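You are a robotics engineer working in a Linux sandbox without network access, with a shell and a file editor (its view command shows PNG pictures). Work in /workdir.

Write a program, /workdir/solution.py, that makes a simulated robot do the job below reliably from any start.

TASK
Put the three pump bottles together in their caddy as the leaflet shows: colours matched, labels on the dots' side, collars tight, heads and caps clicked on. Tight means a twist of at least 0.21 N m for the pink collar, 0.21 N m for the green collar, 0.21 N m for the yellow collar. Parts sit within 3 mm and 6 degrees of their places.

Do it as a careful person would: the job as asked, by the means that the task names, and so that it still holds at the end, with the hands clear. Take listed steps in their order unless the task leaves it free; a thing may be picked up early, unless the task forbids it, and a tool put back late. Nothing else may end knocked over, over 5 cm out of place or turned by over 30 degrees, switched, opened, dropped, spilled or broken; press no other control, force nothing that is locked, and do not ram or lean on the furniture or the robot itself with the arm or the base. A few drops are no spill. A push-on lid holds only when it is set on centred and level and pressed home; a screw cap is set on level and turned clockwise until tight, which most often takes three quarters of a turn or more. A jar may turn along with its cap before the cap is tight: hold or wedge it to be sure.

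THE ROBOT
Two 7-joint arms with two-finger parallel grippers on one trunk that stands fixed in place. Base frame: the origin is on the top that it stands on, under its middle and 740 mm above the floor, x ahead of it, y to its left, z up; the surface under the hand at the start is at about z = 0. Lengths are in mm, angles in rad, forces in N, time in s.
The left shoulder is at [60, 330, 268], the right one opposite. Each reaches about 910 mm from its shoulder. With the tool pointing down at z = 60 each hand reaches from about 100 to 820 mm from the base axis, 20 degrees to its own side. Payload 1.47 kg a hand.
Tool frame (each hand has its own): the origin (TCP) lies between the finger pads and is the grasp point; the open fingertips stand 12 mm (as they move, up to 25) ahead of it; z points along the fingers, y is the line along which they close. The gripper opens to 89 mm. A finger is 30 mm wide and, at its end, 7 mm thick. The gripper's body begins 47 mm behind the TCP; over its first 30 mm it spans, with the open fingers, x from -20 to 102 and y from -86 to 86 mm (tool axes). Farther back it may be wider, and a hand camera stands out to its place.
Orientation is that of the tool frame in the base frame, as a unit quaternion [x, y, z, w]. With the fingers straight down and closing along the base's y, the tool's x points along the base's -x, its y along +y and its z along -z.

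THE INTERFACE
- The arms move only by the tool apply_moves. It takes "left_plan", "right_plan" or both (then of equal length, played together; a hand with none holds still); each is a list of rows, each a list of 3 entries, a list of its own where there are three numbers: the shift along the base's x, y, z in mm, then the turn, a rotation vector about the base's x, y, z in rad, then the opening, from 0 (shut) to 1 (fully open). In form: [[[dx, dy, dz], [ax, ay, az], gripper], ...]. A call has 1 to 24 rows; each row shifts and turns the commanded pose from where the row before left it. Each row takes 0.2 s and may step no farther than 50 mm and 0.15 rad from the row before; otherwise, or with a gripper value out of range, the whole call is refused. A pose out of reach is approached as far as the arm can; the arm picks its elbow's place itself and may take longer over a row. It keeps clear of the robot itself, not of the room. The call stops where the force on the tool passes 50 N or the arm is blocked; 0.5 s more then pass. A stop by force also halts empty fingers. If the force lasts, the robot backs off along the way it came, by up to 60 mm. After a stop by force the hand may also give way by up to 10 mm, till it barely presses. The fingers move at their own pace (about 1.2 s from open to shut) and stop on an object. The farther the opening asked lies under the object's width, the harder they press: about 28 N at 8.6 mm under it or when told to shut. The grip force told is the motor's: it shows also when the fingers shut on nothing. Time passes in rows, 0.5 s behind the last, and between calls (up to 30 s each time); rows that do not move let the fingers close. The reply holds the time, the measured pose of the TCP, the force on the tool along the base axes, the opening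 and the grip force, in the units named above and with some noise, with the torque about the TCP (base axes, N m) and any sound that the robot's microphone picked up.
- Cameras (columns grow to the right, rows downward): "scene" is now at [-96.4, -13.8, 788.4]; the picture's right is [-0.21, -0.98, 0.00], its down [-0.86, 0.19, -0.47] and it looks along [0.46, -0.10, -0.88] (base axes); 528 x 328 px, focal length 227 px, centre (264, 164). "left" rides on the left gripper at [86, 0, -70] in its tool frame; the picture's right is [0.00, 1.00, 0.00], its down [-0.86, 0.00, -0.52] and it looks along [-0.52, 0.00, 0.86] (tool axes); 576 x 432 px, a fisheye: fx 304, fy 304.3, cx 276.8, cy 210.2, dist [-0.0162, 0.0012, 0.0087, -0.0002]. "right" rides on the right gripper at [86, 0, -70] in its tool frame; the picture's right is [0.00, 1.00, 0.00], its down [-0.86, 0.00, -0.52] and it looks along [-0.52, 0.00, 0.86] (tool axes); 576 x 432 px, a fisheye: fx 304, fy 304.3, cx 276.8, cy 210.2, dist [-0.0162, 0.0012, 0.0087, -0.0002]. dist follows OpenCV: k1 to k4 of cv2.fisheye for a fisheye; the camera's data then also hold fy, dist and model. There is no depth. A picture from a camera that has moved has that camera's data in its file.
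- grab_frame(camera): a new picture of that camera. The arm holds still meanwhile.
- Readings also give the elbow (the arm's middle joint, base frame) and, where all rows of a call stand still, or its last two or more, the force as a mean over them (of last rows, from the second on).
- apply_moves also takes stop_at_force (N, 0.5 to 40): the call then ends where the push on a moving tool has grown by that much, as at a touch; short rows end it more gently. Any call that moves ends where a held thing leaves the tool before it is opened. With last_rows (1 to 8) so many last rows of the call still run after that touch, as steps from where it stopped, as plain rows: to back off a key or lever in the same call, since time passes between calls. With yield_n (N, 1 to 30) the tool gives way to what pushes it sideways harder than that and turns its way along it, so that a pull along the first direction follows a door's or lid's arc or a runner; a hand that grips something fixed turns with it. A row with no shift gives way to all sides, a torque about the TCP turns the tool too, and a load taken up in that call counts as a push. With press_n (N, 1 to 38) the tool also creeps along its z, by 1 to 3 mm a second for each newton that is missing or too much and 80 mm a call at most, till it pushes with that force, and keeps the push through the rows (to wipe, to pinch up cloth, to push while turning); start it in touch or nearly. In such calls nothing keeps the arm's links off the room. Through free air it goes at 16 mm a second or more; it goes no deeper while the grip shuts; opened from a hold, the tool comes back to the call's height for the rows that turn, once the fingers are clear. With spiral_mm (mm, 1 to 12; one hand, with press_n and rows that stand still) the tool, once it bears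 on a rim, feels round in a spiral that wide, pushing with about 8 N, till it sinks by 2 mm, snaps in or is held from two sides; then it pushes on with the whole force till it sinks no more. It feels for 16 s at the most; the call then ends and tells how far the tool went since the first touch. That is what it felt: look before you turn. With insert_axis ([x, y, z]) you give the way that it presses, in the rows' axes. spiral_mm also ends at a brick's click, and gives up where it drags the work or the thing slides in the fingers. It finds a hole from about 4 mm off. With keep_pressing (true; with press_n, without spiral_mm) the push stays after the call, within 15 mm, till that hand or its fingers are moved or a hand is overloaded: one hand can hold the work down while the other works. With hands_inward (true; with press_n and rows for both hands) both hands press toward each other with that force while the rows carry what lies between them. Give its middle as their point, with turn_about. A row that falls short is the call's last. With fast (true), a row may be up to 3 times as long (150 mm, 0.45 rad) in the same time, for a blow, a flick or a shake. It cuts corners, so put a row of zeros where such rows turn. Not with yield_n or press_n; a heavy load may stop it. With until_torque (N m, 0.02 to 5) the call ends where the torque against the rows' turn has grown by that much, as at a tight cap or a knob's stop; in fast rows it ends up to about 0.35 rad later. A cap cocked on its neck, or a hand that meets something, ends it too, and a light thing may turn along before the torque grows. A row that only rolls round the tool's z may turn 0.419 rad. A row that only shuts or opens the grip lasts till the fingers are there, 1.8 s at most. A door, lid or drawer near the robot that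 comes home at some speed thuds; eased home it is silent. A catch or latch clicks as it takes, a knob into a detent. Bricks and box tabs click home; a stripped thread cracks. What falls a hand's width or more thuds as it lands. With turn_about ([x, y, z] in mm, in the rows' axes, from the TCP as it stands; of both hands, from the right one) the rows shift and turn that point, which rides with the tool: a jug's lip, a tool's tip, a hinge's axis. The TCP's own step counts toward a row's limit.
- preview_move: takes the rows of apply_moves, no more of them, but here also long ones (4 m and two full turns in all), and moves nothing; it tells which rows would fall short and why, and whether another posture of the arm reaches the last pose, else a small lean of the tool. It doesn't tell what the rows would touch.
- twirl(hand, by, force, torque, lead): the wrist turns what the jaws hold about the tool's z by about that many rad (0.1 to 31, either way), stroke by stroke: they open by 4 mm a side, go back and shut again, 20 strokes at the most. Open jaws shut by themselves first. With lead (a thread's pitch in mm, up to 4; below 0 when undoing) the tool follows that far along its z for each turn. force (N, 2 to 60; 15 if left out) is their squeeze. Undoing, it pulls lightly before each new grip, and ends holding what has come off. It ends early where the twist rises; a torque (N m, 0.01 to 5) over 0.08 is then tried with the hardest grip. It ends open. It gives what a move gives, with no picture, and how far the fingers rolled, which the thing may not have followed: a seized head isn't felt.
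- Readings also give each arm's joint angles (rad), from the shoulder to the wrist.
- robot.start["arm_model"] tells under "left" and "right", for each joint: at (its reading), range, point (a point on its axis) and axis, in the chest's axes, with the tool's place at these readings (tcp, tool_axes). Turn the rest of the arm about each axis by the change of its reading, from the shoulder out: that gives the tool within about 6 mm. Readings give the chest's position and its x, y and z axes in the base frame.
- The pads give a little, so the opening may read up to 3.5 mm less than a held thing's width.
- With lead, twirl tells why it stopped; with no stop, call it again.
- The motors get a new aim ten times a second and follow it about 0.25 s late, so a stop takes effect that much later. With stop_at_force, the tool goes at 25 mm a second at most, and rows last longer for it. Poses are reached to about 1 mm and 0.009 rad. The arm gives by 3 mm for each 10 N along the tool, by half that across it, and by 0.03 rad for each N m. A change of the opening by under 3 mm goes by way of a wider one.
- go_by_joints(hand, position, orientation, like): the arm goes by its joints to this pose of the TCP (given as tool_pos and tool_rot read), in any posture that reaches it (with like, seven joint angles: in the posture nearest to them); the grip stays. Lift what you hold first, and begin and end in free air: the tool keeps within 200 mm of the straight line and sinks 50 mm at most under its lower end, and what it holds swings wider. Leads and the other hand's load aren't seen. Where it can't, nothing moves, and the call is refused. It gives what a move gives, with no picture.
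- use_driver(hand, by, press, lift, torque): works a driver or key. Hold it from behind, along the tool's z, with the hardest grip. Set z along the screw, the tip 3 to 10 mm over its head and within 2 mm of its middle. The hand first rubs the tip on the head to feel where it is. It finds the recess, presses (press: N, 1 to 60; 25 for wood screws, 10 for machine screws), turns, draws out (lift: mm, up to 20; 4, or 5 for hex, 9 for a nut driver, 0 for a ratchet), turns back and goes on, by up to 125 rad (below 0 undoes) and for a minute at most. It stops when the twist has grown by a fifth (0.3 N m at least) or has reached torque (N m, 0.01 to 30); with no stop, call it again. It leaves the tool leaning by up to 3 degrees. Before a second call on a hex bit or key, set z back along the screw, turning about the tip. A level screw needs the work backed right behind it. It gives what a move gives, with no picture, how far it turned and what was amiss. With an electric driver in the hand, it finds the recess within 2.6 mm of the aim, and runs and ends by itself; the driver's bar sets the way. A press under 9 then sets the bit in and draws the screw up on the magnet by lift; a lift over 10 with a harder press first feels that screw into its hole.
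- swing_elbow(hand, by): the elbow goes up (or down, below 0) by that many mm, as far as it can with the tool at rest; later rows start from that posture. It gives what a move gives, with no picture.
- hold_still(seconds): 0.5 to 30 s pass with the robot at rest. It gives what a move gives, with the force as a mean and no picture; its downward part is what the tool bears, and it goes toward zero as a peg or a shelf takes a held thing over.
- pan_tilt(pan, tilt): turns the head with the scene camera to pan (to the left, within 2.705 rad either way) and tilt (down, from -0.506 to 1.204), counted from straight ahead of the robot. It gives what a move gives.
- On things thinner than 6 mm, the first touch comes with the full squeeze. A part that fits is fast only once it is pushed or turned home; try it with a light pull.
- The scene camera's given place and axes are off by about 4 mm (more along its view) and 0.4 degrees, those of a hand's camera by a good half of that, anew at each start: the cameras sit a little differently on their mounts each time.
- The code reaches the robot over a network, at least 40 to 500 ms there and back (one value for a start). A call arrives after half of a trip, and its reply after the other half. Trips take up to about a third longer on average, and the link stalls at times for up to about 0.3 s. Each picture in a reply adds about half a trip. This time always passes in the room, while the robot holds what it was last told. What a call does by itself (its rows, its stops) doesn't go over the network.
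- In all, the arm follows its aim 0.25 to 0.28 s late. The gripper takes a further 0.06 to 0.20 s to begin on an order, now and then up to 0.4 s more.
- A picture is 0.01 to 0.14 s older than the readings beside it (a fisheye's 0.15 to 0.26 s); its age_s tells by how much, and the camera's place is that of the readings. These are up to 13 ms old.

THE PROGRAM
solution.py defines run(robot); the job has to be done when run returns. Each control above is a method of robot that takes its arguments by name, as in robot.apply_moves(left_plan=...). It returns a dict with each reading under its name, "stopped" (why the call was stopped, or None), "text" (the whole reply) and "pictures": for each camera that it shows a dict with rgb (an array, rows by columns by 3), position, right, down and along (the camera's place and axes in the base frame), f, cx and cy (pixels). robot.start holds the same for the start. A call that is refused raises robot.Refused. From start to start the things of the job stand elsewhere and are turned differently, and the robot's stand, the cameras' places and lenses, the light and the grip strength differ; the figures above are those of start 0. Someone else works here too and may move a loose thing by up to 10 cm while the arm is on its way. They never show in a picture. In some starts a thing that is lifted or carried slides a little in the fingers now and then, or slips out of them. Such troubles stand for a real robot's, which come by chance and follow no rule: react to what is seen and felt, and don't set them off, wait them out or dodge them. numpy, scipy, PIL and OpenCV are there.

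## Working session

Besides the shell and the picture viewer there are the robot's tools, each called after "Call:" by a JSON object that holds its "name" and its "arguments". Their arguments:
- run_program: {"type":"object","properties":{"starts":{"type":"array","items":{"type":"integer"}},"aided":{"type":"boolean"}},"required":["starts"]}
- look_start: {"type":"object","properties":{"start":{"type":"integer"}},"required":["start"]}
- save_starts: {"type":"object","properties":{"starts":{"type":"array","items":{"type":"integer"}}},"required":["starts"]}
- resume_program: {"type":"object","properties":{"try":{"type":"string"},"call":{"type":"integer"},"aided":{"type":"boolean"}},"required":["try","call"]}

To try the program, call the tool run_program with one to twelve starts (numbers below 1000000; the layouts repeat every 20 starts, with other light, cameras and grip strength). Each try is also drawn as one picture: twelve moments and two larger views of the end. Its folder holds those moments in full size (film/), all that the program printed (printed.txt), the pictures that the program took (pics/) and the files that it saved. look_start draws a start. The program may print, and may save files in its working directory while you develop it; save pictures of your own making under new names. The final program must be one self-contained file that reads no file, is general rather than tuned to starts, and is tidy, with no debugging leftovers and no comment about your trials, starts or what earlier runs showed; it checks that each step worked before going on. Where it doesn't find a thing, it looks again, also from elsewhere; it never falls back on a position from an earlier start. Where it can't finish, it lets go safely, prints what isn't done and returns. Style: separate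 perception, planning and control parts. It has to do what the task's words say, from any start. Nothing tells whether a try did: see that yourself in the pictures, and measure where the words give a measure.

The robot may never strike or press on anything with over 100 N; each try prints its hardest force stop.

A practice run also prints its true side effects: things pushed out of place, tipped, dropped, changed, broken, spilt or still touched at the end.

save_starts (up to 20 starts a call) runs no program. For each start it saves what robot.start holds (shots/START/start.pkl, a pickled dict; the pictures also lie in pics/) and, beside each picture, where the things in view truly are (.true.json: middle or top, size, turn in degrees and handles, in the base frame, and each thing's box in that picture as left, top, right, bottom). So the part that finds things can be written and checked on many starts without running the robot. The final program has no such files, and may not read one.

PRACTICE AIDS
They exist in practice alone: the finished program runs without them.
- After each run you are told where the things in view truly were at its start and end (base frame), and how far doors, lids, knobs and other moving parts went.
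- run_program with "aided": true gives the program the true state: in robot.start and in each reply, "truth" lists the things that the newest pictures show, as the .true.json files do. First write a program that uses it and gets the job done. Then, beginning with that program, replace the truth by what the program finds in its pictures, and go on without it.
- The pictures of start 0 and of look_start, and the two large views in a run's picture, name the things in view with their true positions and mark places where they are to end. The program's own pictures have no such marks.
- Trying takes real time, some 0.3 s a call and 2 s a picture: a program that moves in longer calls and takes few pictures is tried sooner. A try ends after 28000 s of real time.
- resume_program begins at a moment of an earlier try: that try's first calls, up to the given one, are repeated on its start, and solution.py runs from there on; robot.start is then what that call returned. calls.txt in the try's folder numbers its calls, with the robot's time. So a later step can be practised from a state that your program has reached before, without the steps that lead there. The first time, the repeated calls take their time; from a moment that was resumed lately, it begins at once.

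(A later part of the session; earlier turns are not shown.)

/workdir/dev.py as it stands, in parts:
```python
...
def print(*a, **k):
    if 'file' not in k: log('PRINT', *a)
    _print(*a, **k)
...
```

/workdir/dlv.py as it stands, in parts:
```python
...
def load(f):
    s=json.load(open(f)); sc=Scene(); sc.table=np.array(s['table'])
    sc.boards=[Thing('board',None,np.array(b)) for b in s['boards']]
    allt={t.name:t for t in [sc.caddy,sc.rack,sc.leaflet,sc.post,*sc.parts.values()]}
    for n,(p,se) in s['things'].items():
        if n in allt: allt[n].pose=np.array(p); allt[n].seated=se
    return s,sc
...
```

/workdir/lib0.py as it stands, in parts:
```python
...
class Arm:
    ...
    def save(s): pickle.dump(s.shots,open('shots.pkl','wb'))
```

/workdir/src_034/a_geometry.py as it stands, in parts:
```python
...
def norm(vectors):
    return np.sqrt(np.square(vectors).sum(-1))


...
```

Call:
{"name": "run_program", "arguments": {"starts": [240,241,242,243,244,245,246,247,248,249,290,257]}}

```text
start 240: the program ran to its end; ended at 1653 s after 832 calls; force stops 0; side effects: none; picture: runs/035_start240/film.png
truly, at the start (base frame, mm): bottle caddy middle [344.0, -35.0, 20.0], turned -179.0 degrees; pink bottle middle [353.0, 59.0, 61.0], turned -163.0 degrees; pink pump middle [448.0, -461.0, 83.0], turned -90.0 degrees; green bottle middle [605.0, 148.0, 53.0], turned 63.0 degrees; green pump middle [449.0, -321.0, 83.0], turned -90.0 degrees; yellow bottle middle [390.0, 182.0, 61.0], turned -113.0 degrees; yellow pump middle [448.0, -391.0, 83.0], turned -90.0 degrees; pink collar middle [422.0, -208.0, 9.0], turned -14.0 degrees; pink pump head middle [568.0, -396.0, 8.0], turned -151.0 degrees; pink travel cap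 middle [192.0, 303.0, 32.0], turned -38.0 degrees; green collar middle [436.0, -268.0, 17.0], turned 33.0 degrees; green pump head middle [152.0, -468.0, 8.0], turned -163.0 degrees; green travel cap middle [528.0, 141.0, 32.0], turned -129.0 degrees; yellow collar middle [325.0, -123.0, 9.0], turned 24.0 degrees; yellow pump head middle [330.0, -202.0, 8.0], turned 178.0 degrees; yellow travel cap middle [412.0, 374.0, 32.0], turned 88.0 degrees
truly, at the end (base frame, mm): bottle caddy middle [344.0, -35.0, 20.0], turned -179.0 degrees; pink bottle middle [419.0, -33.0, 63.0], turned -178.0 degrees; pink pump middle [420.0, -33.0, 82.0], turned -80.0 degrees; green bottle middle [344.0, -35.0, 63.0], turned -178.0 degrees; green pump middle [344.0, -35.0, 82.0], turned -101.0 degrees; yellow bottle middle [268.0, -36.0, 63.0], turned -179.0 degrees; yellow pump middle [268.0, -37.0, 82.0], turned -90.0 degrees; pink collar middle [419.0, -33.0, 112.0], turned -20.0 degrees; pink pump head middle [420.0, -30.0, 144.0], turned -178.0 degrees; pink travel cap middle [419.0, -33.0, 126.0], turned -48.0 degrees; green collar middle [344.0, -35.0, 112.0], turned -14.0 degrees; green pump head middle [344.0, -32.0, 144.0], turned -179.0 degrees; green travel cap middle [344.0, -35.0, 126.0], turned -127.0 degrees; yellow collar middle [268.0, -36.0, 112.0], turned 13.0 degrees; yellow pump head middle [268.0, -34.0, 144.0], turned -179.0 degrees; yellow travel cap middle [268.0, -36.0, 126.0], turned 85.0 degrees
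All three bottles are put together.

start 241: the program ran to its end; ended at 1649 s after 935 calls; force stops 0; side effects: none; picture: runs/035_start241/film.png
truly, at the start (base frame, mm): bottle caddy middle [395.0, 0.0, 20.0], turned -90.0 degrees; pink bottle middle [410.0, 166.0, 61.0], turned 162.0 degrees; pink pump middle [463.0, -360.0, 83.0], turned -90.0 degrees; green bottle middle [583.0, 348.0, 53.0], turned 5.0 degrees; green pump middle [463.0, -220.0, 83.0], turned -90.0 degrees; yellow bottle middle [262.0, 448.0, 53.0], turned -180.0 degrees; yellow pump middle [463.0, -290.0, 83.0], turned -90.0 degrees; pink collar middle [252.0, 16.0, 9.0], turned -23.0 degrees; pink pump head middle [338.0, -331.0, 16.0], turned -174.0 degrees; pink travel cap middle [253.0, -53.0, 32.0], turned 155.0 degrees; green collar middle [180.0, -366.0, 9.0], turned 179.0 degrees; green pump head middle [464.0, -13.0, 8.0], turned -58.0 degrees; green travel cap middle [122.0, 122.0, 32.0], turned 36.0 degrees; yellow collar middle [260.0, -296.0, 17.0], turned -101.0 degrees; yellow pump head middle [367.0, -287.0, 16.0], turned -118.0 degrees; yellow travel cap middle [194.0, 317.0, 19.0], turned 88.0 degrees
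truly, at the end (base frame, mm): bottle caddy middle [395.0, 0.0, 20.0], turned -90.0 degrees; pink bottle middle [395.0, 75.0, 63.0], turned -91.0 degrees; pink pump middle [394.0, 76.0, 82.0], turned -97.0 degrees; green bottle middle [396.0, 0.0, 63.0], turned -90.0 degrees; yellow bottle middle [394.0, -75.0, 63.0], turned -92.0 degrees; yellow pump middle [394.0, -75.0, 82.0], turned -65.0 degrees; pink collar middle [395.0, 75.0, 112.0], turned -36.0 degrees; pink pump head middle [391.0, 76.0, 144.0], turned -91.0 degrees; pink travel cap middle [395.0, 75.0, 126.0], turned 159.0 degrees; green collar middle [396.0, 0.0, 112.0], turned 170.0 degrees; green pump head middle [393.0, 0.0, 144.0], turned -89.0 degrees; green travel cap middle [396.0, 0.0, 126.0], turned 44.0 degrees; yellow collar middle [394.0, -75.0, 112.0], turned -106.0 degrees; yellow pump head middle [391.0, -75.0, 144.0], turned -90.0 degrees; yellow travel cap middle [394.0, -75.0, 126.0], turned 80.0 degrees; bottle leaflet middle [618.0, 16.0, 133.0], turned -88.0 degrees
Setback with the green head: the fingers shut to 0.0 mm.
All three bottles are put together.

start 242: the program ran to its end; ended at 1748 s after 952 calls; force stops 0; side effects: none; picture: runs/035_start242/film.png
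truly, at the start (base frame, mm): bottle caddy middle [305.0, 9.0, 20.0], turned -101.0 degrees; pink bottle middle [328.0, 178.0, 61.0], turned 59.0 degrees; pink pump middle [340.0, -362.0, 83.0], turned -91.0 degrees; green bottle middle [209.0, 308.0, 61.0], turned 110.0 degrees; green pump middle [344.0, -222.0, 83.0], turned -91.0 degrees; yellow bottle middle [69.0, 157.0, 53.0], turned -167.0 degrees; yellow pump middle [342.0, -292.0, 83.0], turned -91.0 degrees; pink collar middle [455.0, -357.0, 9.0], turned 120.0 degrees; pink pump head middle [247.0, -368.0, 16.0], turned -25.0 degrees; pink travel cap middle [293.0, 486.0, 32.0], turned 177.0 degrees; green collar middle [130.0, -33.0, 9.0], turned -174.0 degrees; green pump head middle [188.0, 23.0, 8.0], turned 108.0 degrees; green travel cap middle [173.0, 118.0, 32.0], turned -6.0 degrees; yellow collar middle [387.0, -462.0, 9.0], turned 53.0 degrees; yellow pump head middle [216.0, -232.0, 16.0], turned -15.0 degrees; yellow travel cap middle [442.0, 383.0, 19.0], turned -84.0 degrees
truly, at the end (base frame, mm): bottle caddy middle [304.0, 9.0, 20.0], turned -102.0 degrees; pink bottle middle [320.0, 83.0, 63.0], turned -102.0 degrees; pink pump middle [320.0, 82.0, 82.0], turned -90.0 degrees; green bottle middle [304.0, 9.0, 63.0], turned -102.0 degrees; yellow bottle middle [289.0, -64.0, 63.0], turned -102.0 degrees; yellow pump middle [289.0, -63.0, 82.0], turned -90.0 degrees; pink collar middle [320.0, 83.0, 112.0], turned 99.0 degrees; pink pump head middle [317.0, 83.0, 144.0], turned -102.0 degrees; pink travel cap middle [320.0, 83.0, 126.0], turned 169.0 degrees; green collar middle [304.0, 9.0, 112.0], turned 174.0 degrees; green pump head middle [301.0, 10.0, 144.0], turned -102.0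 degrees; green travel cap middle [304.0, 9.0, 126.0], turned 4.0 degrees; yellow collar middle [289.0, -64.0, 112.0], turned 32.0 degrees; yellow pump head middle [286.0, -63.0, 144.0], turned -102.0 degrees; yellow travel cap middle [289.0, -64.0, 126.0], turned -57.0 degrees; bottle leaflet middle [515.0, -18.0, 133.0], turned -91.0 degrees
Setback with the green bottle: there is no clear way to carry it.
Setback with the green bottle: there is no clear way to carry it.
All three bottles are put together.

start 243: the program ran to its end; ended at 1615 s after 889 calls; force stops 0; side effects: none; picture: runs/035_start243/film.png
truly, at the start (base frame, mm): bottle caddy middle [317.0, -128.0, 20.0], turned 42.0 degrees; pink bottle middle [317.0, 199.0, 61.0], turned -22.0 degrees; pink pump middle [397.0, -513.0, 83.0], turned -83.0 degrees; green bottle middle [337.0, 358.0, 53.0], turned -162.0 degrees; green pump middle [380.0, -374.0, 83.0], turned -83.0 degrees; yellow bottle middle [385.0, 65.0, 61.0], turned -33.0 degrees; yellow pump middle [388.0, -444.0, 83.0], turned -83.0 degrees; pink collar middle [293.0, -510.0, 17.0], turned -152.0 degrees; pink pump head middle [175.0, -369.0, 16.0], turned -90.0 degrees; pink travel cap middle [92.0, 9.0, 32.0], turned 16.0 degrees; green collar middle [282.0, -355.0, 17.0], turned 27.0 degrees; green pump head middle [165.0, -496.0, 7.0], turned -69.0 degrees; green travel cap middle [335.0, 297.0, 36.0], turned 91.0 degrees; yellow collar middle [311.0, -288.0, 9.0], turned 103.0 degrees; yellow pump head middle [164.0, -221.0, 8.0], turned -118.0 degrees; yellow travel cap middle [301.0, 84.0, 40.0], turned -168.0 degrees
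truly, at the end (base frame, mm): bottle caddy middle [317.0, -128.0, 20.0], turned 41.0 degrees; pink bottle middle [260.0, -178.0, 63.0], turned 41.0 degrees; pink pump middle [260.0, -178.0, 82.0], turned -85.0 degrees; green bottle middle [317.0, -129.0, 63.0], turned 42.0 degrees; green pump middle [317.0, -129.0, 82.0], turned -74.0 degrees; yellow bottle middle [374.0, -79.0, 63.0], turned 41.0 degrees; yellow pump middle [374.0, -79.0, 82.0], turned -90.0 degrees; pink collar middle [260.0, -178.0, 112.0], turned -163.0 degrees; pink pump head middle [262.0, -181.0, 144.0], turned 42.0 degrees; pink travel cap middle [260.0, -178.0, 126.0], turned 12.0 degrees; green collar middle [317.0, -129.0, 112.0], turned 10.0 degrees; green pump head middle [319.0, -131.0, 144.0], turned 41.0 degrees; green travel cap middle [317.0, -129.0, 126.0], turned 72.0 degrees; yellow collar middle [374.0, -79.0, 112.0], turned 93.0 degrees; yellow pump head middle [376.0, -81.0, 144.0], turned 41.0 degrees; yellow travel cap middle [374.0, -79.0, 126.0], turned -154.0 degrees
Setback with the yellow head: there is no clear way to carry it.
All three bottles are put together.

start 244: the program ran to its end; ended at 1889 s after 1020 calls; force stops 0; side effects: none; picture: runs/035_start244/film.png
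truly, at the start (base frame, mm): bottle caddy middle [350.0, -21.0, 20.0], turned -133.0 degrees; pink bottle middle [608.0, 368.0, 53.0], turned -87.0 degrees; pink pump middle [463.0, -360.0, 83.0], turned -90.0 degrees; green bottle middle [169.0, 270.0, 23.0], turned -75.0 degrees; green pump middle [463.0, -220.0, 83.0], turned -90.0 degrees; yellow bottle middle [183.0, 144.0, 53.0], turned -179.0 degrees; yellow pump middle [463.0, -290.0, 83.0], turned -90.0 degrees; pink collar middle [518.0, -333.0, 9.0], turned -53.0 degrees; pink pump head middle [436.0, -453.0, 8.0], turned -141.0 degrees; pink travel cap middle [280.0, 389.0, 40.0], turned -3.0 degrees; green collar middle [176.0, -213.0, 9.0], turned -56.0 degrees; green pump head middle [487.0, -25.0, 8.0], turned 3.0 degrees; green travel cap middle [421.0, 141.0, 32.0], turned 45.0 degrees; yellow collar middle [342.0, -189.0, 17.0], turned 103.0 degrees; yellow pump head middle [391.0, -248.0, 16.0], turned 80.0 degrees; yellow travel cap middle [370.0, 426.0, 40.0], turned -61.0 degrees
truly, at the end (base frame, mm): bottle caddy middle [350.0, -21.0, 20.0], turned -134.0 degrees; pink bottle middle [401.0, 33.0, 63.0], turned -135.0 degrees; pink pump middle [402.0, 33.0, 82.0], turned -75.0 degrees; green bottle middle [350.0, -21.0, 63.0], turned -133.0 degrees; green pump middle [349.0, -20.0, 82.0], turned -96.0 degrees; yellow bottle middle [299.0, -76.0, 63.0], turned -134.0 degrees; yellow pump middle [298.0, -76.0, 82.0], turned -81.0 degrees; pink collar middle [401.0, 33.0, 112.0], turned -71.0 degrees; pink pump head middle [399.0, 35.0, 144.0], turned -134.0 degrees; pink travel cap middle [401.0, 33.0, 126.0], turned 15.0 degrees; green collar middle [350.0, -21.0, 112.0], turned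 -64.0 degrees; green pump head middle [347.0, -18.0, 144.0], turned -132.0 degrees; green travel cap middle [350.0, -21.0, 126.0], turned 45.0 degrees; yellow collar middle [299.0, -76.0, 112.0], turned 81.0 degrees; yellow pump head middle [296.0, -74.0, 144.0], turned -133.0 degrees; yellow travel cap middle [299.0, -76.0, 126.0], turned -50.0 degrees
Setback with the pink bottle: it slipped out of the fingers.
Setback with the green head: it is no longer where it was.
All three bottles are put together.

start 245: the program ran to its end; ended at 1993 s after 1080 calls; force stops 0; side effects: none; picture: runs/035_start245/film.png
truly, at the start (base frame, mm): bottle caddy middle [183.0, -105.0, 20.0], turned -16.0 degrees; pink bottle middle [174.0, 313.0, 61.0], turned 130.0 degrees; pink pump middle [363.0, -410.0, 83.0], turned -90.0 degrees; green bottle middle [85.0, 161.0, 53.0], turned -118.0 degrees; green pump middle [363.0, -270.0, 83.0], turned -90.0 degrees; yellow bottle middle [370.0, 411.0, 23.0], turned -59.0 degrees; yellow pump middle [363.0, -340.0, 83.0], turned -90.0 degrees; pink collar middle [95.0, -418.0, 9.0], turned -11.0 degrees; pink pump head middle [68.0, -225.0, 8.0], turned -95.0 degrees; pink travel cap middle [255.0, 31.0, 32.0], turned 154.0 degrees; green collar middle [305.0, -331.0, 17.0], turned -3.0 degrees; green pump head middle [303.0, -261.0, 16.0], turned -103.0 degrees; green travel cap middle [353.0, 61.0, 32.0], turned 78.0 degrees; yellow collar middle [192.0, -398.0, 17.0], turned -63.0 degrees; yellow pump head middle [140.0, -211.0, 7.0], turned -136.0 degrees; yellow travel cap middle [96.0, 14.0, 32.0], turned 36.0 degrees
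truly, at the end (base frame, mm): bottle caddy middle [183.0, -105.0, 20.0], turned -16.0 degrees; pink bottle middle [111.0, -84.0, 63.0], turned -16.0 degrees; pink pump middle [111.0, -83.0, 82.0], turned -96.0 degrees; green bottle middle [183.0, -106.0, 63.0], turned -16.0 degrees; green pump middle [183.0, -106.0, 82.0], turned -89.0 degrees; yellow bottle middle [255.0, -127.0, 63.0], turned -16.0 degrees; yellow pump middle [255.0, -126.0, 82.0], turned -83.0 degrees; pink collar middle [111.0, -84.0, 112.0], turned -14.0 degrees; pink pump head middle [110.0, -86.0, 144.0], turned -17.0 degrees; pink travel cap middle [111.0, -84.0, 126.0], turned 136.0 degrees; green collar middle [183.0, -106.0, 112.0], turned 29.0 degrees; green travel cap middle [183.0, -106.0, 126.0], turned 86.0 degrees; yellow collar middle [255.0, -127.0, 112.0], turned -88.0 degrees; yellow pump head middle [255.0, -129.0, 144.0], turned -14.0 degrees; yellow travel cap middle [255.0, -127.0, 126.0], turned 40.0 degrees; bottle leaflet middle [514.0, -27.0, 133.0], turned -91.0 degrees
All three bottles are put together.

start 246: the program ran to its end; ended at 1862 s after 1098 calls; force stops 0; side effects: none; picture: runs/035_start246/film.png
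truly, at the start (base frame, mm): bottle caddy middle [423.0, -2.0, 20.0], turned -111.0 degrees; pink bottle middle [185.0, 419.0, 53.0], turned -143.0 degrees; pink pump middle [435.0, -364.0, 83.0], turned -98.0 degrees; green bottle middle [556.0, 367.0, 23.0], turned -4.0 degrees; green pump middle [454.0, -225.0, 83.0], turned -98.0 degrees; yellow bottle middle [385.0, 232.0, 61.0], turned -29.0 degrees; yellow pump middle [444.0, -295.0, 83.0], turned -98.0 degrees; pink collar middle [525.0, -285.0, 9.0], turned -96.0 degrees; pink pump head middle [575.0, -258.0, 8.0], turned -107.0 degrees; pink travel cap middle [251.0, 206.0, 40.0], turned -42.0 degrees; green collar middle [376.0, -470.0, 9.0], turned 171.0 degrees; green pump head middle [279.0, -415.0, 8.0], turned -5.0 degrees; green travel cap middle [395.0, 349.0, 40.0], turned 1.0 degrees; yellow collar middle [243.0, 21.0, 9.0], turned 83.0 degrees; yellow pump head middle [274.0, -81.0, 8.0], turned 176.0 degrees; yellow travel cap middle [416.0, 476.0, 19.0], turned -98.0 degrees
truly, at the end (base frame, mm): bottle caddy middle [423.0, -2.0, 20.0], turned -111.0 degrees; pink bottle middle [449.0, 68.0, 63.0], turned -111.0 degrees; pink pump middle [448.0, 68.0, 82.0], turned -108.0 degrees; green bottle middle [424.0, -1.0, 63.0], turned -111.0 degrees; green pump middle [424.0, -1.0, 82.0], turned -109.0 degrees; yellow bottle middle [397.0, -72.0, 63.0], turned -111.0 degrees; yellow pump middle [396.0, -72.0, 82.0], turned -78.0 degrees; pink collar middle [449.0, 68.0, 112.0], turned -100.0 degrees; pink pump head middle [445.0, 69.0, 144.0], turned -111.0 degrees; pink travel cap middle [449.0, 68.0, 126.0], turned -40.0 degrees; green collar middle [424.0, -1.0, 112.0], turned 145.0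 degrees; green pump head middle [421.0, 0.0, 144.0], turned -110.0 degrees; green travel cap middle [424.0, -1.0, 126.0], turned -54.0 degrees; yellow collar middle [397.0, -72.0, 112.0], turned 76.0 degrees; yellow pump head middle [393.0, -70.0, 144.0], turned -111.0 degrees; yellow travel cap middle [397.0, -72.0, 126.0], turned -70.0 degrees
Setback with the green bottle: it slipped out of the fingers.
Setback with the green bottle: the arm fell short.
All three bottles are put together.

start 247: the program ran to its end; ended at 1663 s after 955 calls; force stops 0; side effects: none; picture: runs/035_start247/film.png
truly, at the start (base frame, mm): bottle caddy middle [361.0, -33.0, 20.0], turned -91.0 degrees; pink bottle middle [199.0, 332.0, 23.0], turned 79.0 degrees; pink pump middle [463.0, -410.0, 83.0], turned -90.0 degrees; green bottle middle [464.0, -128.0, 53.0], turned 169.0 degrees; green pump middle [463.0, -270.0, 83.0], turned -90.0 degrees; yellow bottle middle [642.0, 254.0, 53.0], turned -33.0 degrees; yellow pump middle [463.0, -340.0, 83.0], turned -90.0 degrees; pink collar middle [77.0, -173.0, 9.0], turned 98.0 degrees; pink pump head middle [526.0, -295.0, 8.0], turned 139.0 degrees; pink travel cap middle [250.0, -43.0, 32.0], turned -177.0 degrees; green collar middle [315.0, -387.0, 17.0], turned 178.0 degrees; green pump head middle [162.0, -206.0, 8.0], turned -119.0 degrees; green travel cap middle [330.0, 357.0, 40.0], turned -109.0 degrees; yellow collar middle [203.0, -507.0, 9.0], turned -159.0 degrees; yellow pump head middle [219.0, -139.0, 8.0], turned -145.0 degrees; yellow travel cap middle [189.0, 106.0, 32.0], turned -110.0 degrees
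truly, at the end (base frame, mm): bottle caddy middle [360.0, -33.0, 20.0], turned -92.0 degrees; pink bottle middle [363.0, 42.0, 63.0], turned -92.0 degrees; pink pump middle [363.0, 41.0, 82.0], turned -90.0 degrees; green bottle middle [360.0, -33.0, 63.0], turned -92.0 degrees; yellow bottle middle [358.0, -108.0, 63.0], turned -91.0 degrees; yellow pump middle [358.0, -108.0, 82.0], turned -88.0 degrees; pink collar middle [363.0, 42.0, 112.0], turned 62.0 degrees; pink pump head middle [360.0, 41.0, 144.0], turned -92.0 degrees; pink travel cap middle [363.0, 42.0, 126.0], turned -172.0 degrees; green collar middle [360.0, -33.0, 112.0], turned 157.0 degrees; green pump head middle [357.0, -33.0, 144.0], turned -93.0 degrees; green travel cap middle [360.0, -33.0, 126.0], turned -150.0 degrees; yellow collar middle [358.0, -108.0, 112.0], turned -162.0 degrees; yellow pump head middle [355.0, -108.0, 144.0], turned -92.0 degrees; yellow travel cap middle [358.0, -108.0, 126.0], turned -113.0 degrees; bottle leaflet middle [612.0, -22.0, 133.0], turned -90.0 degrees
All three bottles are put together.

start 248: the program ran to its end; ended at 1537 s after 846 calls; force stops 0; side effects: none; picture: runs/035_start248/film.png
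truly, at the start (base frame, mm): bottle caddy middle [317.0, 33.0, 20.0], turned -169.0 degrees; pink bottle middle [395.0, 197.0, 61.0], turned 42.0 degrees; pink pump middle [463.0, -360.0, 83.0], turned -90.0 degrees; green bottle middle [406.0, 377.0, 61.0], turned -114.0 degrees; green pump middle [463.0, -220.0, 83.0], turned -90.0 degrees; yellow bottle middle [631.0, 379.0, 53.0], turned -162.0 degrees; yellow pump middle [463.0, -290.0, 83.0], turned -90.0 degrees; pink collar middle [417.0, -114.0, 9.0], turned 152.0 degrees; pink pump head middle [524.0, -287.0, 8.0], turned -171.0 degrees; pink travel cap middle [99.0, 67.0, 32.0], turned 15.0 degrees; green collar middle [339.0, -251.0, 17.0], turned -90.0 degrees; green pump head middle [425.0, -57.0, 8.0], turned 72.0 degrees; green travel cap middle [564.0, 286.0, 32.0], turned 5.0 degrees; yellow collar middle [204.0, -98.0, 9.0], turned 71.0 degrees; yellow pump head middle [313.0, -337.0, 16.0], turned -146.0 degrees; yellow travel cap middle [135.0, 183.0, 32.0], turned 161.0 degrees
truly, at the end (base frame, mm): bottle caddy middle [317.0, 33.0, 20.0], turned -169.0 degrees; pink bottle middle [390.0, 48.0, 63.0], turned -169.0 degrees; pink pump middle [390.0, 48.0, 82.0], turned -97.0 degrees; green bottle middle [318.0, 33.0, 63.0], turned -168.0 degrees; green pump middle [318.0, 33.0, 82.0], turned -93.0 degrees; yellow bottle middle [244.0, 19.0, 63.0], turned -168.0 degrees; yellow pump middle [245.0, 20.0, 82.0], turned -79.0 degrees; pink collar middle [390.0, 48.0, 112.0], turned 131.0 degrees; pink pump head middle [390.0, 51.0, 144.0], turned -168.0 degrees; pink travel cap middle [390.0, 48.0, 126.0], turned 14.0 degrees; green collar middle [318.0, 33.0, 112.0], turned -90.0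 degrees; green pump head middle [317.0, 36.0, 144.0], turned -170.0 degrees; green travel cap middle [318.0, 33.0, 126.0], turned -17.0 degrees; yellow collar middle [244.0, 19.0, 112.0], turned 75.0 degrees; yellow pump head middle [244.0, 22.0, 144.0], turned -168.0 degrees; yellow travel cap middle [244.0, 19.0, 126.0], turned 161.0 degrees
All three bottles are put together.

start 249: the program ran to its end; ended at 1504 s after 865 calls; force stops 0; side effects: none; picture: runs/035_start249/film.png
truly, at the start (base frame, mm): bottle caddy middle [416.0, 3.0, 20.0], turned 81.0 degrees; pink bottle middle [165.0, 96.0, 53.0], turned 159.0 degrees; pink pump middle [455.0, -381.0, 83.0], turned -91.0 degrees; green bottle middle [421.0, 331.0, 61.0], turned 59.0 degrees; green pump middle [457.0, -241.0, 83.0], turned -91.0 degrees; yellow bottle middle [579.0, 372.0, 23.0], turned -11.0 degrees; yellow pump middle [456.0, -311.0, 83.0], turned -91.0 degrees; pink collar middle [340.0, -289.0, 17.0], turned 180.0 degrees; pink pump head middle [225.0, 40.0, 8.0], turned -179.0 degrees; pink travel cap middle [315.0, 21.0, 32.0], turned -127.0 degrees; green collar middle [281.0, -260.0, 17.0], turned 94.0 degrees; green travel cap middle [286.0, 345.0, 40.0], turned 21.0 degrees; yellow collar middle [200.0, -255.0, 9.0], turned -42.0 degrees; yellow travel cap middle [406.0, 493.0, 32.0], turned 115.0 degrees; bottle leaflet middle [617.0, 8.0, 133.0], turned -92.0 degrees; bottle board middle [375.0, 290.0, 4.0], turned -90.0 degrees
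truly, at the end (base frame, mm): bottle caddy middle [416.0, 3.0, 20.0], turned 81.0 degrees; pink bottle middle [404.0, -72.0, 63.0], turned 81.0 degrees; pink pump middle [404.0, -72.0, 82.0], turned -84.0 degrees; green bottle middle [416.0, 3.0, 63.0], turned 81.0 degrees; green pump middle [417.0, 3.0, 82.0], turned -86.0 degrees; yellow bottle middle [428.0, 76.0, 63.0], turned 81.0 degrees; yellow pump middle [428.0, 76.0, 82.0], turned -94.0 degrees; pink collar middle [404.0, -72.0, 112.0], turned 168.0 degrees; pink pump head middle [407.0, -73.0, 144.0], turned 80.0 degrees; pink travel cap middle [404.0, -72.0, 126.0], turned -122.0 degrees; green collar middle [416.0, 3.0, 112.0], turned 75.0 degrees; green pump head middle [420.0, 3.0, 144.0], turned 80.0 degrees; green travel cap middle [416.0, 3.0, 126.0], turned 30.0 degrees; yellow collar middle [428.0, 76.0, 112.0], turned -70.0 degrees; yellow pump head middle [431.0, 75.0, 144.0], turned 80.0 degrees; yellow travel cap middle [428.0, 76.0, 126.0], turned 110.0 degrees
All three bottles are put together.

start 290: the program ran to its end; ended at 1916 s after 954 calls; force stops 0; side effects: none; picture: runs/035_start290/film.png
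truly, at the start (base frame, mm): bottle caddy middle [191.0, -149.0, 20.0], turned -109.0 degrees; pink bottle middle [138.0, 254.0, 53.0], turned 46.0 degrees; pink pump middle [413.0, -510.0, 83.0], turned -90.0 degrees; green bottle middle [343.0, -88.0, 53.0], turned -73.0 degrees; green pump middle [413.0, -370.0, 83.0], turned -90.0 degrees; yellow bottle middle [544.0, 286.0, 53.0], turned -35.0 degrees; yellow pump middle [413.0, -440.0, 83.0], turned -90.0 degrees; pink collar middle [450.0, -632.0, 9.0], turned 36.0 degrees; pink pump head middle [57.0, -425.0, 8.0], turned -169.0 degrees; pink travel cap middle [280.0, 357.0, 32.0], turned -61.0 degrees; green collar middle [255.0, -618.0, 9.0], turned 42.0 degrees; green pump head middle [192.0, -307.0, 8.0], turned 77.0 degrees; green travel cap middle [209.0, 85.0, 40.0], turned 87.0 degrees; yellow collar middle [487.0, -403.0, 9.0], turned 114.0 degrees; yellow pump head middle [192.0, -345.0, 8.0], turned -98.0 degrees; yellow travel cap middle [418.0, -111.0, 32.0], turned 50.0 degrees
truly, at the end (base frame, mm): bottle caddy middle [191.0, -149.0, 20.0], turned -109.0 degrees; pink bottle middle [216.0, -78.0, 63.0], turned -108.0 degrees; green bottle middle [191.0, -149.0, 63.0], turned -109.0 degrees; green pump middle [191.0, -150.0, 82.0], turned -94.0 degrees; yellow bottle middle [166.0, -220.0, 63.0], turned -108.0 degrees; yellow pump middle [166.0, -220.0, 82.0], turned -122.0 degrees; pink collar middle [216.0, -78.0, 112.0], turned 26.0 degrees; pink pump head middle [213.0, -77.0, 144.0], turned -111.0 degrees; pink travel cap middle [216.0, -78.0, 126.0], turned -88.0 degrees; green collar middle [191.0, -149.0, 112.0], turned 34.0 degrees; green pump head middle [188.0, -149.0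, 144.0], turned -109.0 degrees; green travel cap middle [191.0, -149.0, 126.0], turned 76.0 degrees; yellow collar middle [166.0, -220.0, 112.0], turned 36.0 degrees; yellow pump head middle [163.0, -219.0, 144.0], turned -110.0 degrees; yellow travel cap middle [166.0, -220.0, 126.0], turned -16.0 degrees; bottle leaflet middle [560.0, -150.0, 133.0], turned -90.0 degrees
All three bottles are put together.

start 257: the program ran to its end; ended at 1783 s after 998 calls; force stops 0; side effects: none; picture: runs/035_start257/film.png
truly, at the start (base frame, mm): bottle caddy middle [323.0, -61.0, 20.0], turned -139.0 degrees; pink bottle middle [484.0, 337.0, 53.0], turned 109.0 degrees; pink pump middle [413.0, -410.0, 83.0], turned -90.0 degrees; green bottle middle [352.0, 450.0, 23.0], turned 89.0 degrees; green pump middle [413.0, -270.0, 83.0], turned -90.0 degrees; yellow bottle middle [316.0, 54.0, 23.0], turned 79.0 degrees; yellow pump middle [413.0, -340.0, 83.0], turned -90.0 degrees; pink collar middle [242.0, -257.0, 17.0], turned 53.0 degrees; pink pump head middle [136.0, -249.0, 8.0], turned -157.0 degrees; pink travel cap middle [99.0, 23.0, 32.0], turned 125.0 degrees; green collar middle [276.0, -543.0, 9.0], turned -173.0 degrees; green pump head middle [568.0, -368.0, 8.0], turned 179.0 degrees; green travel cap middle [242.0, 83.0, 32.0], turned 7.0 degrees; yellow collar middle [317.0, -343.0, 17.0], turned -71.0 degrees; yellow pump head middle [312.0, -271.0, 16.0], turned -144.0 degrees; yellow travel cap middle [561.0, 216.0, 32.0], turned 127.0 degrees
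truly, at the end (base frame, mm): bottle caddy middle [323.0, -61.0, 20.0], turned -139.0 degrees; pink bottle middle [380.0, -11.0, 63.0], turned -140.0 degrees; pink pump middle [380.0, -12.0, 82.0], turned -99.0 degrees; green bottle middle [322.0, -61.0, 63.0], turned -139.0 degrees; green pump middle [323.0, -61.0, 82.0], turned -72.0 degrees; yellow bottle middle [266.0, -110.0, 63.0], turned -139.0 degrees; yellow pump middle [267.0, -110.0, 82.0], turned -97.0 degrees; pink collar middle [380.0, -11.0, 112.0], turned 33.0 degrees; pink pump head middle [378.0, -10.0, 144.0], turned -138.0 degrees; pink travel cap middle [380.0, -11.0, 126.0], turned 122.0 degrees; green collar middle [322.0, -61.0, 112.0], turned 157.0 degrees; green pump head middle [321.0, -58.0, 144.0], turned -140.0 degrees; green travel cap middle [322.0, -61.0, 126.0], turned 7.0 degrees; yellow collar middle [266.0, -110.0, 112.0], turned -95.0 degrees; yellow pump head middle [265.0, -108.0, 144.0], turned -138.0 degrees; yellow travel cap middle [266.0, -110.0, 126.0], turned 95.0 degrees
Setback with the green bottle: it is no longer where it was.
All three bottles are put together.
```

View /workdir/runs/035_start245/film.png

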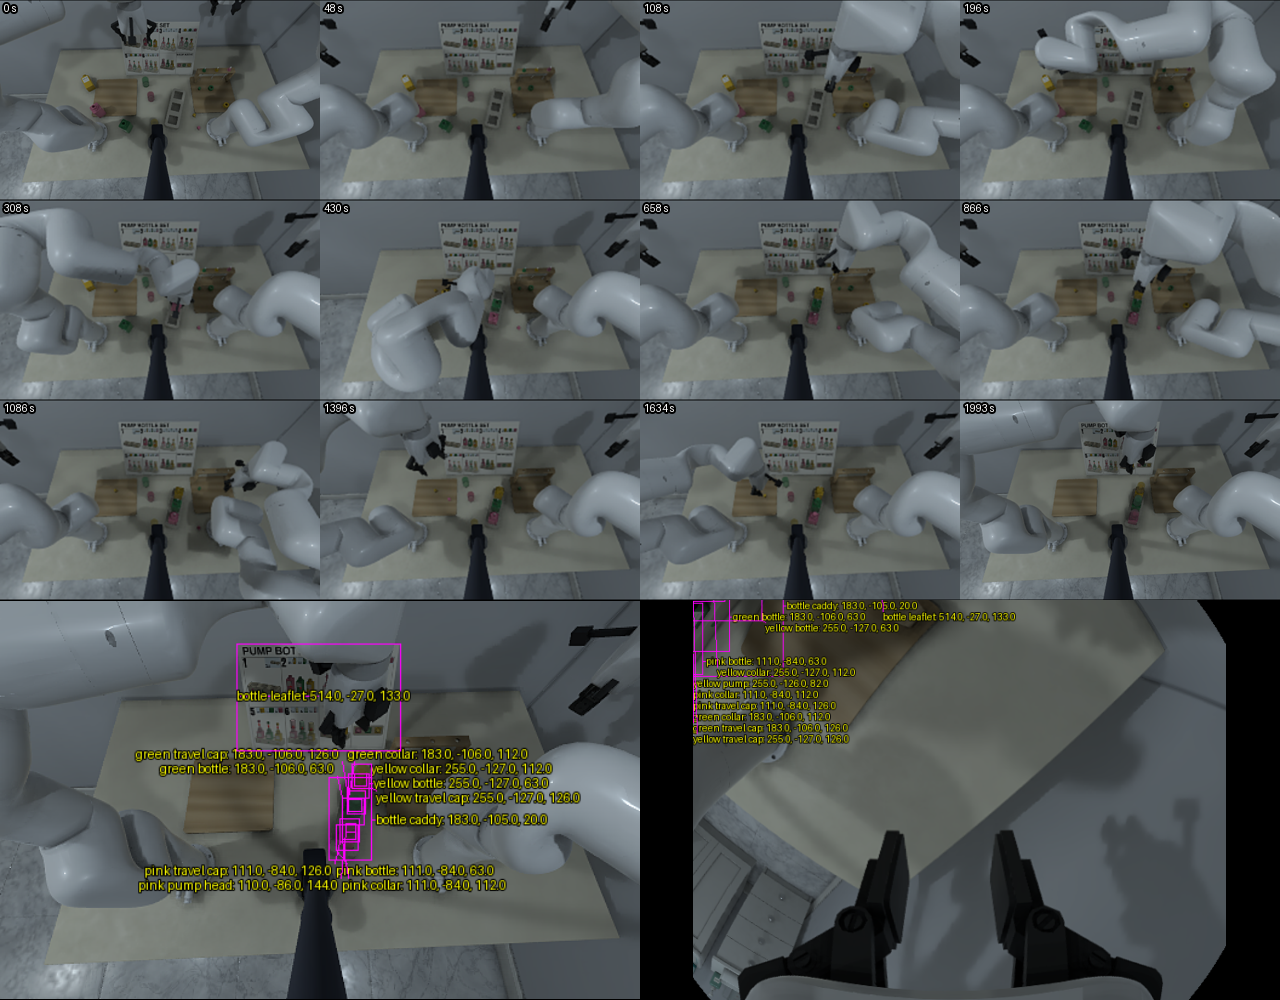

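```bash
cd /workdir; ls runs/035_start245 runs/035_start245/film; ls runs/035_start245/pics | tail -30; tail -60 runs/035_start245/calls.txt | cut -c1-200
```

```text
runs/035_start245:
calls.txt
film
film.png
pics
printed.txt
solution.py

runs/035_start245/film:
00_0s.png
01_48s.png
02_108s.png
03_196s.png
04_308s.png
05_430s.png
06_658s.png
07_866s.png
08_1086s.png
09_1396s.png
10_1634s.png
11_1993s.png
901_left.json
901_left.png
912_left.json
912_left.png
915_left.json
915_left.png
924_right.json
924_right.png
933_right.json
933_right.png
946_left.json
946_left.png
949_left.json
949_left.png
955_left.json
955_left.png
965_left.json
965_left.png
975_left.json
975_left.png
978_left.json
978_left.png
984_left.json
984_left.png
990_left.json
990_left.png
994_left.json
994_left.png
997_left.json
997_left.png
1021 1901.7 s apply_moves
1022 1902.5 s apply_moves
1023 1902.6 s grab_frame
1024 1903.6 s apply_moves
1025 1905.2 s apply_moves
1026 1907.2 s apply_moves
1027 1908.2 s apply_moves
1028 1909.2 s apply_moves
1029 1912.3 s apply_moves
1030 1914.3 s apply_moves
1031 1915.7 s apply_moves
1032 1916.5 s apply_moves
1033 1918.2 s apply_moves
1034 1919.2 s apply_moves
1035 1920.0 s apply_moves
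1036 1920.1 s grab_frame
1037 1928.1 s apply_moves
1038 1932.9 s go_by_joints
1039 1934.9 s apply_moves
1040 1935.7 s apply_moves
1041 1935.8 s grab_frame
1042 1937.1 s apply_moves
1043 1937.9 s apply_moves
1044 1938.0 s grab_frame
1045 1945.6 s apply_moves
1046 1949.9 s go_by_joints
1047 1951.9 s apply_moves
1048 1953.8 s apply_moves
1049 1954.6 s apply_moves
1050 1954.7 s grab_frame
1051 1957.0 s apply_moves
1052 1958.1 s apply_moves
1053 1960.0 s apply_moves
1054 1960.8 s apply_moves
1055 1961.7 s apply_moves
1056 1961.8 s grab_frame
1057 1965.5 s apply_moves
1058 1966.4 s apply_moves
1059 1966.5 s grab_frame
1060 1968.0 s apply_moves
1061 1968.9 s apply_moves
1062 1969.0 s grab_frame
1063 1970.3 s apply_moves
1064 1971.1 s apply_moves
1065 1971.2 s grab_frame
1066 1972.2 s apply_moves
1067 1973.7 s apply_moves
1068 1975.7 s apply_moves
1069 1976.7 s apply_moves
1070 1977.7 s apply_moves
1071 1978.7 s apply_moves
1072 1982.0 s apply_moves
1073 1983.8 s apply_moves
1074 1985.2 s apply_moves
1075 1986.0 s apply_moves
1076 1987.7 s apply_moves
1077 1988.7 s apply_moves
1078 1989.5 s apply_moves
1079 1989.6 s grab_frame
1080 1992.5 s apply_moves
```

```bash
cd /workdir; cat probe.py | head -50; cat > z2.py <<'EOF'
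import json,glob,os,sys,numpy as np,cv2
from PIL import Image, ImageDraw
run=sys.argv[1]; P=np.array(eval(sys.argv[2]),float); first=int(sys.argv[3])
fs=sorted(glob.glob(f'runs/{run}/pics/*.json'),key=lambda f:int(os.path.basename(f).split('_')[0]))
tiles=[]
for f in fs:
    n=int(os.path.basename(f).split('_')[0])
    if n<first or 'scene' in f or 'true' in f: continue
    d=json.load(open(f)); R=np.array([d['right'],d['down'],d['along']]); q=R@(P-np.array(d['position']))
    r=np.linalg.norm(q)
    if q[2]<=0 or r>230: continue
    th=np.arctan2(np.hypot(q[0],q[1]),q[2]); u=d['cx']+d['f']*th*q[0]/np.hypot(q[0],q[1]); v=d['cy']+d['f']*th*q[1]/np.hypot(q[0],q[1])
    if not(30<u<540 and 30<v<400): continue
    h=int(d['f']*45/r)
    im=Image.open(f[:-5]+'.png').convert('RGB').crop((int(u)-h,int(v)-h,int(u)+h,int(v)+h)).resize((240,240),Image.BICUBIC)
    im=Image.fromarray(np.clip(np.array(im)*1.6,0,255).astype('uint8'))
    ImageDraw.Draw(im).text((2,2),str(n),fill='yellow'); tiles.append(im)
tiles=tiles[:20]
W=5; out=Image.new('RGB',(240*W,240*((len(tiles)+W-1)//W)))
for i,t in enumerate(tiles): out.paste(t,(240*(i%W),240*(i//W)))
out.save('v/z2.png'); print(len(tiles))
EOF
python3 z2.py 035_start245 "[183,-106,135]" 700
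```

```text
import numpy as np
def show(tag, r):
    print(tag, r.get('time_s'), {k: v for k, v in r.items() if k in ('stopped', 'heard')})
    for h in ('left', 'right'):
        if h + '_tool_pos' in r and r[h + '_tool_pos'][2] < 260:
            print('   ', h, r[h + '_tool_pos'], r[h + '_tool_rot'], 'F', r[h + '_wrist_force'], 'M', r[h + '_moment'], 'w', r[h + '_grip_width'])
    for t in r.get('truth') or []:
        if t['name'] in ('yellow pump head', 'yellow pump', 'yellow collar', 'yellow bottle', 'green pump head'):
            print('   ', t['name'], t.get('centre'), t.get('yaw'), t.get('tilt'))
def run(robot):
    show('start', robot.start)
    print([k for k in robot.start if not k.startswith(('left','right','chest'))])
    h = min(('left', 'right'), key=lambda h: robot.start[h + '_tool_pos'][2])
    r = robot.grab_frame(camera=h); show('frame', r)
20
```

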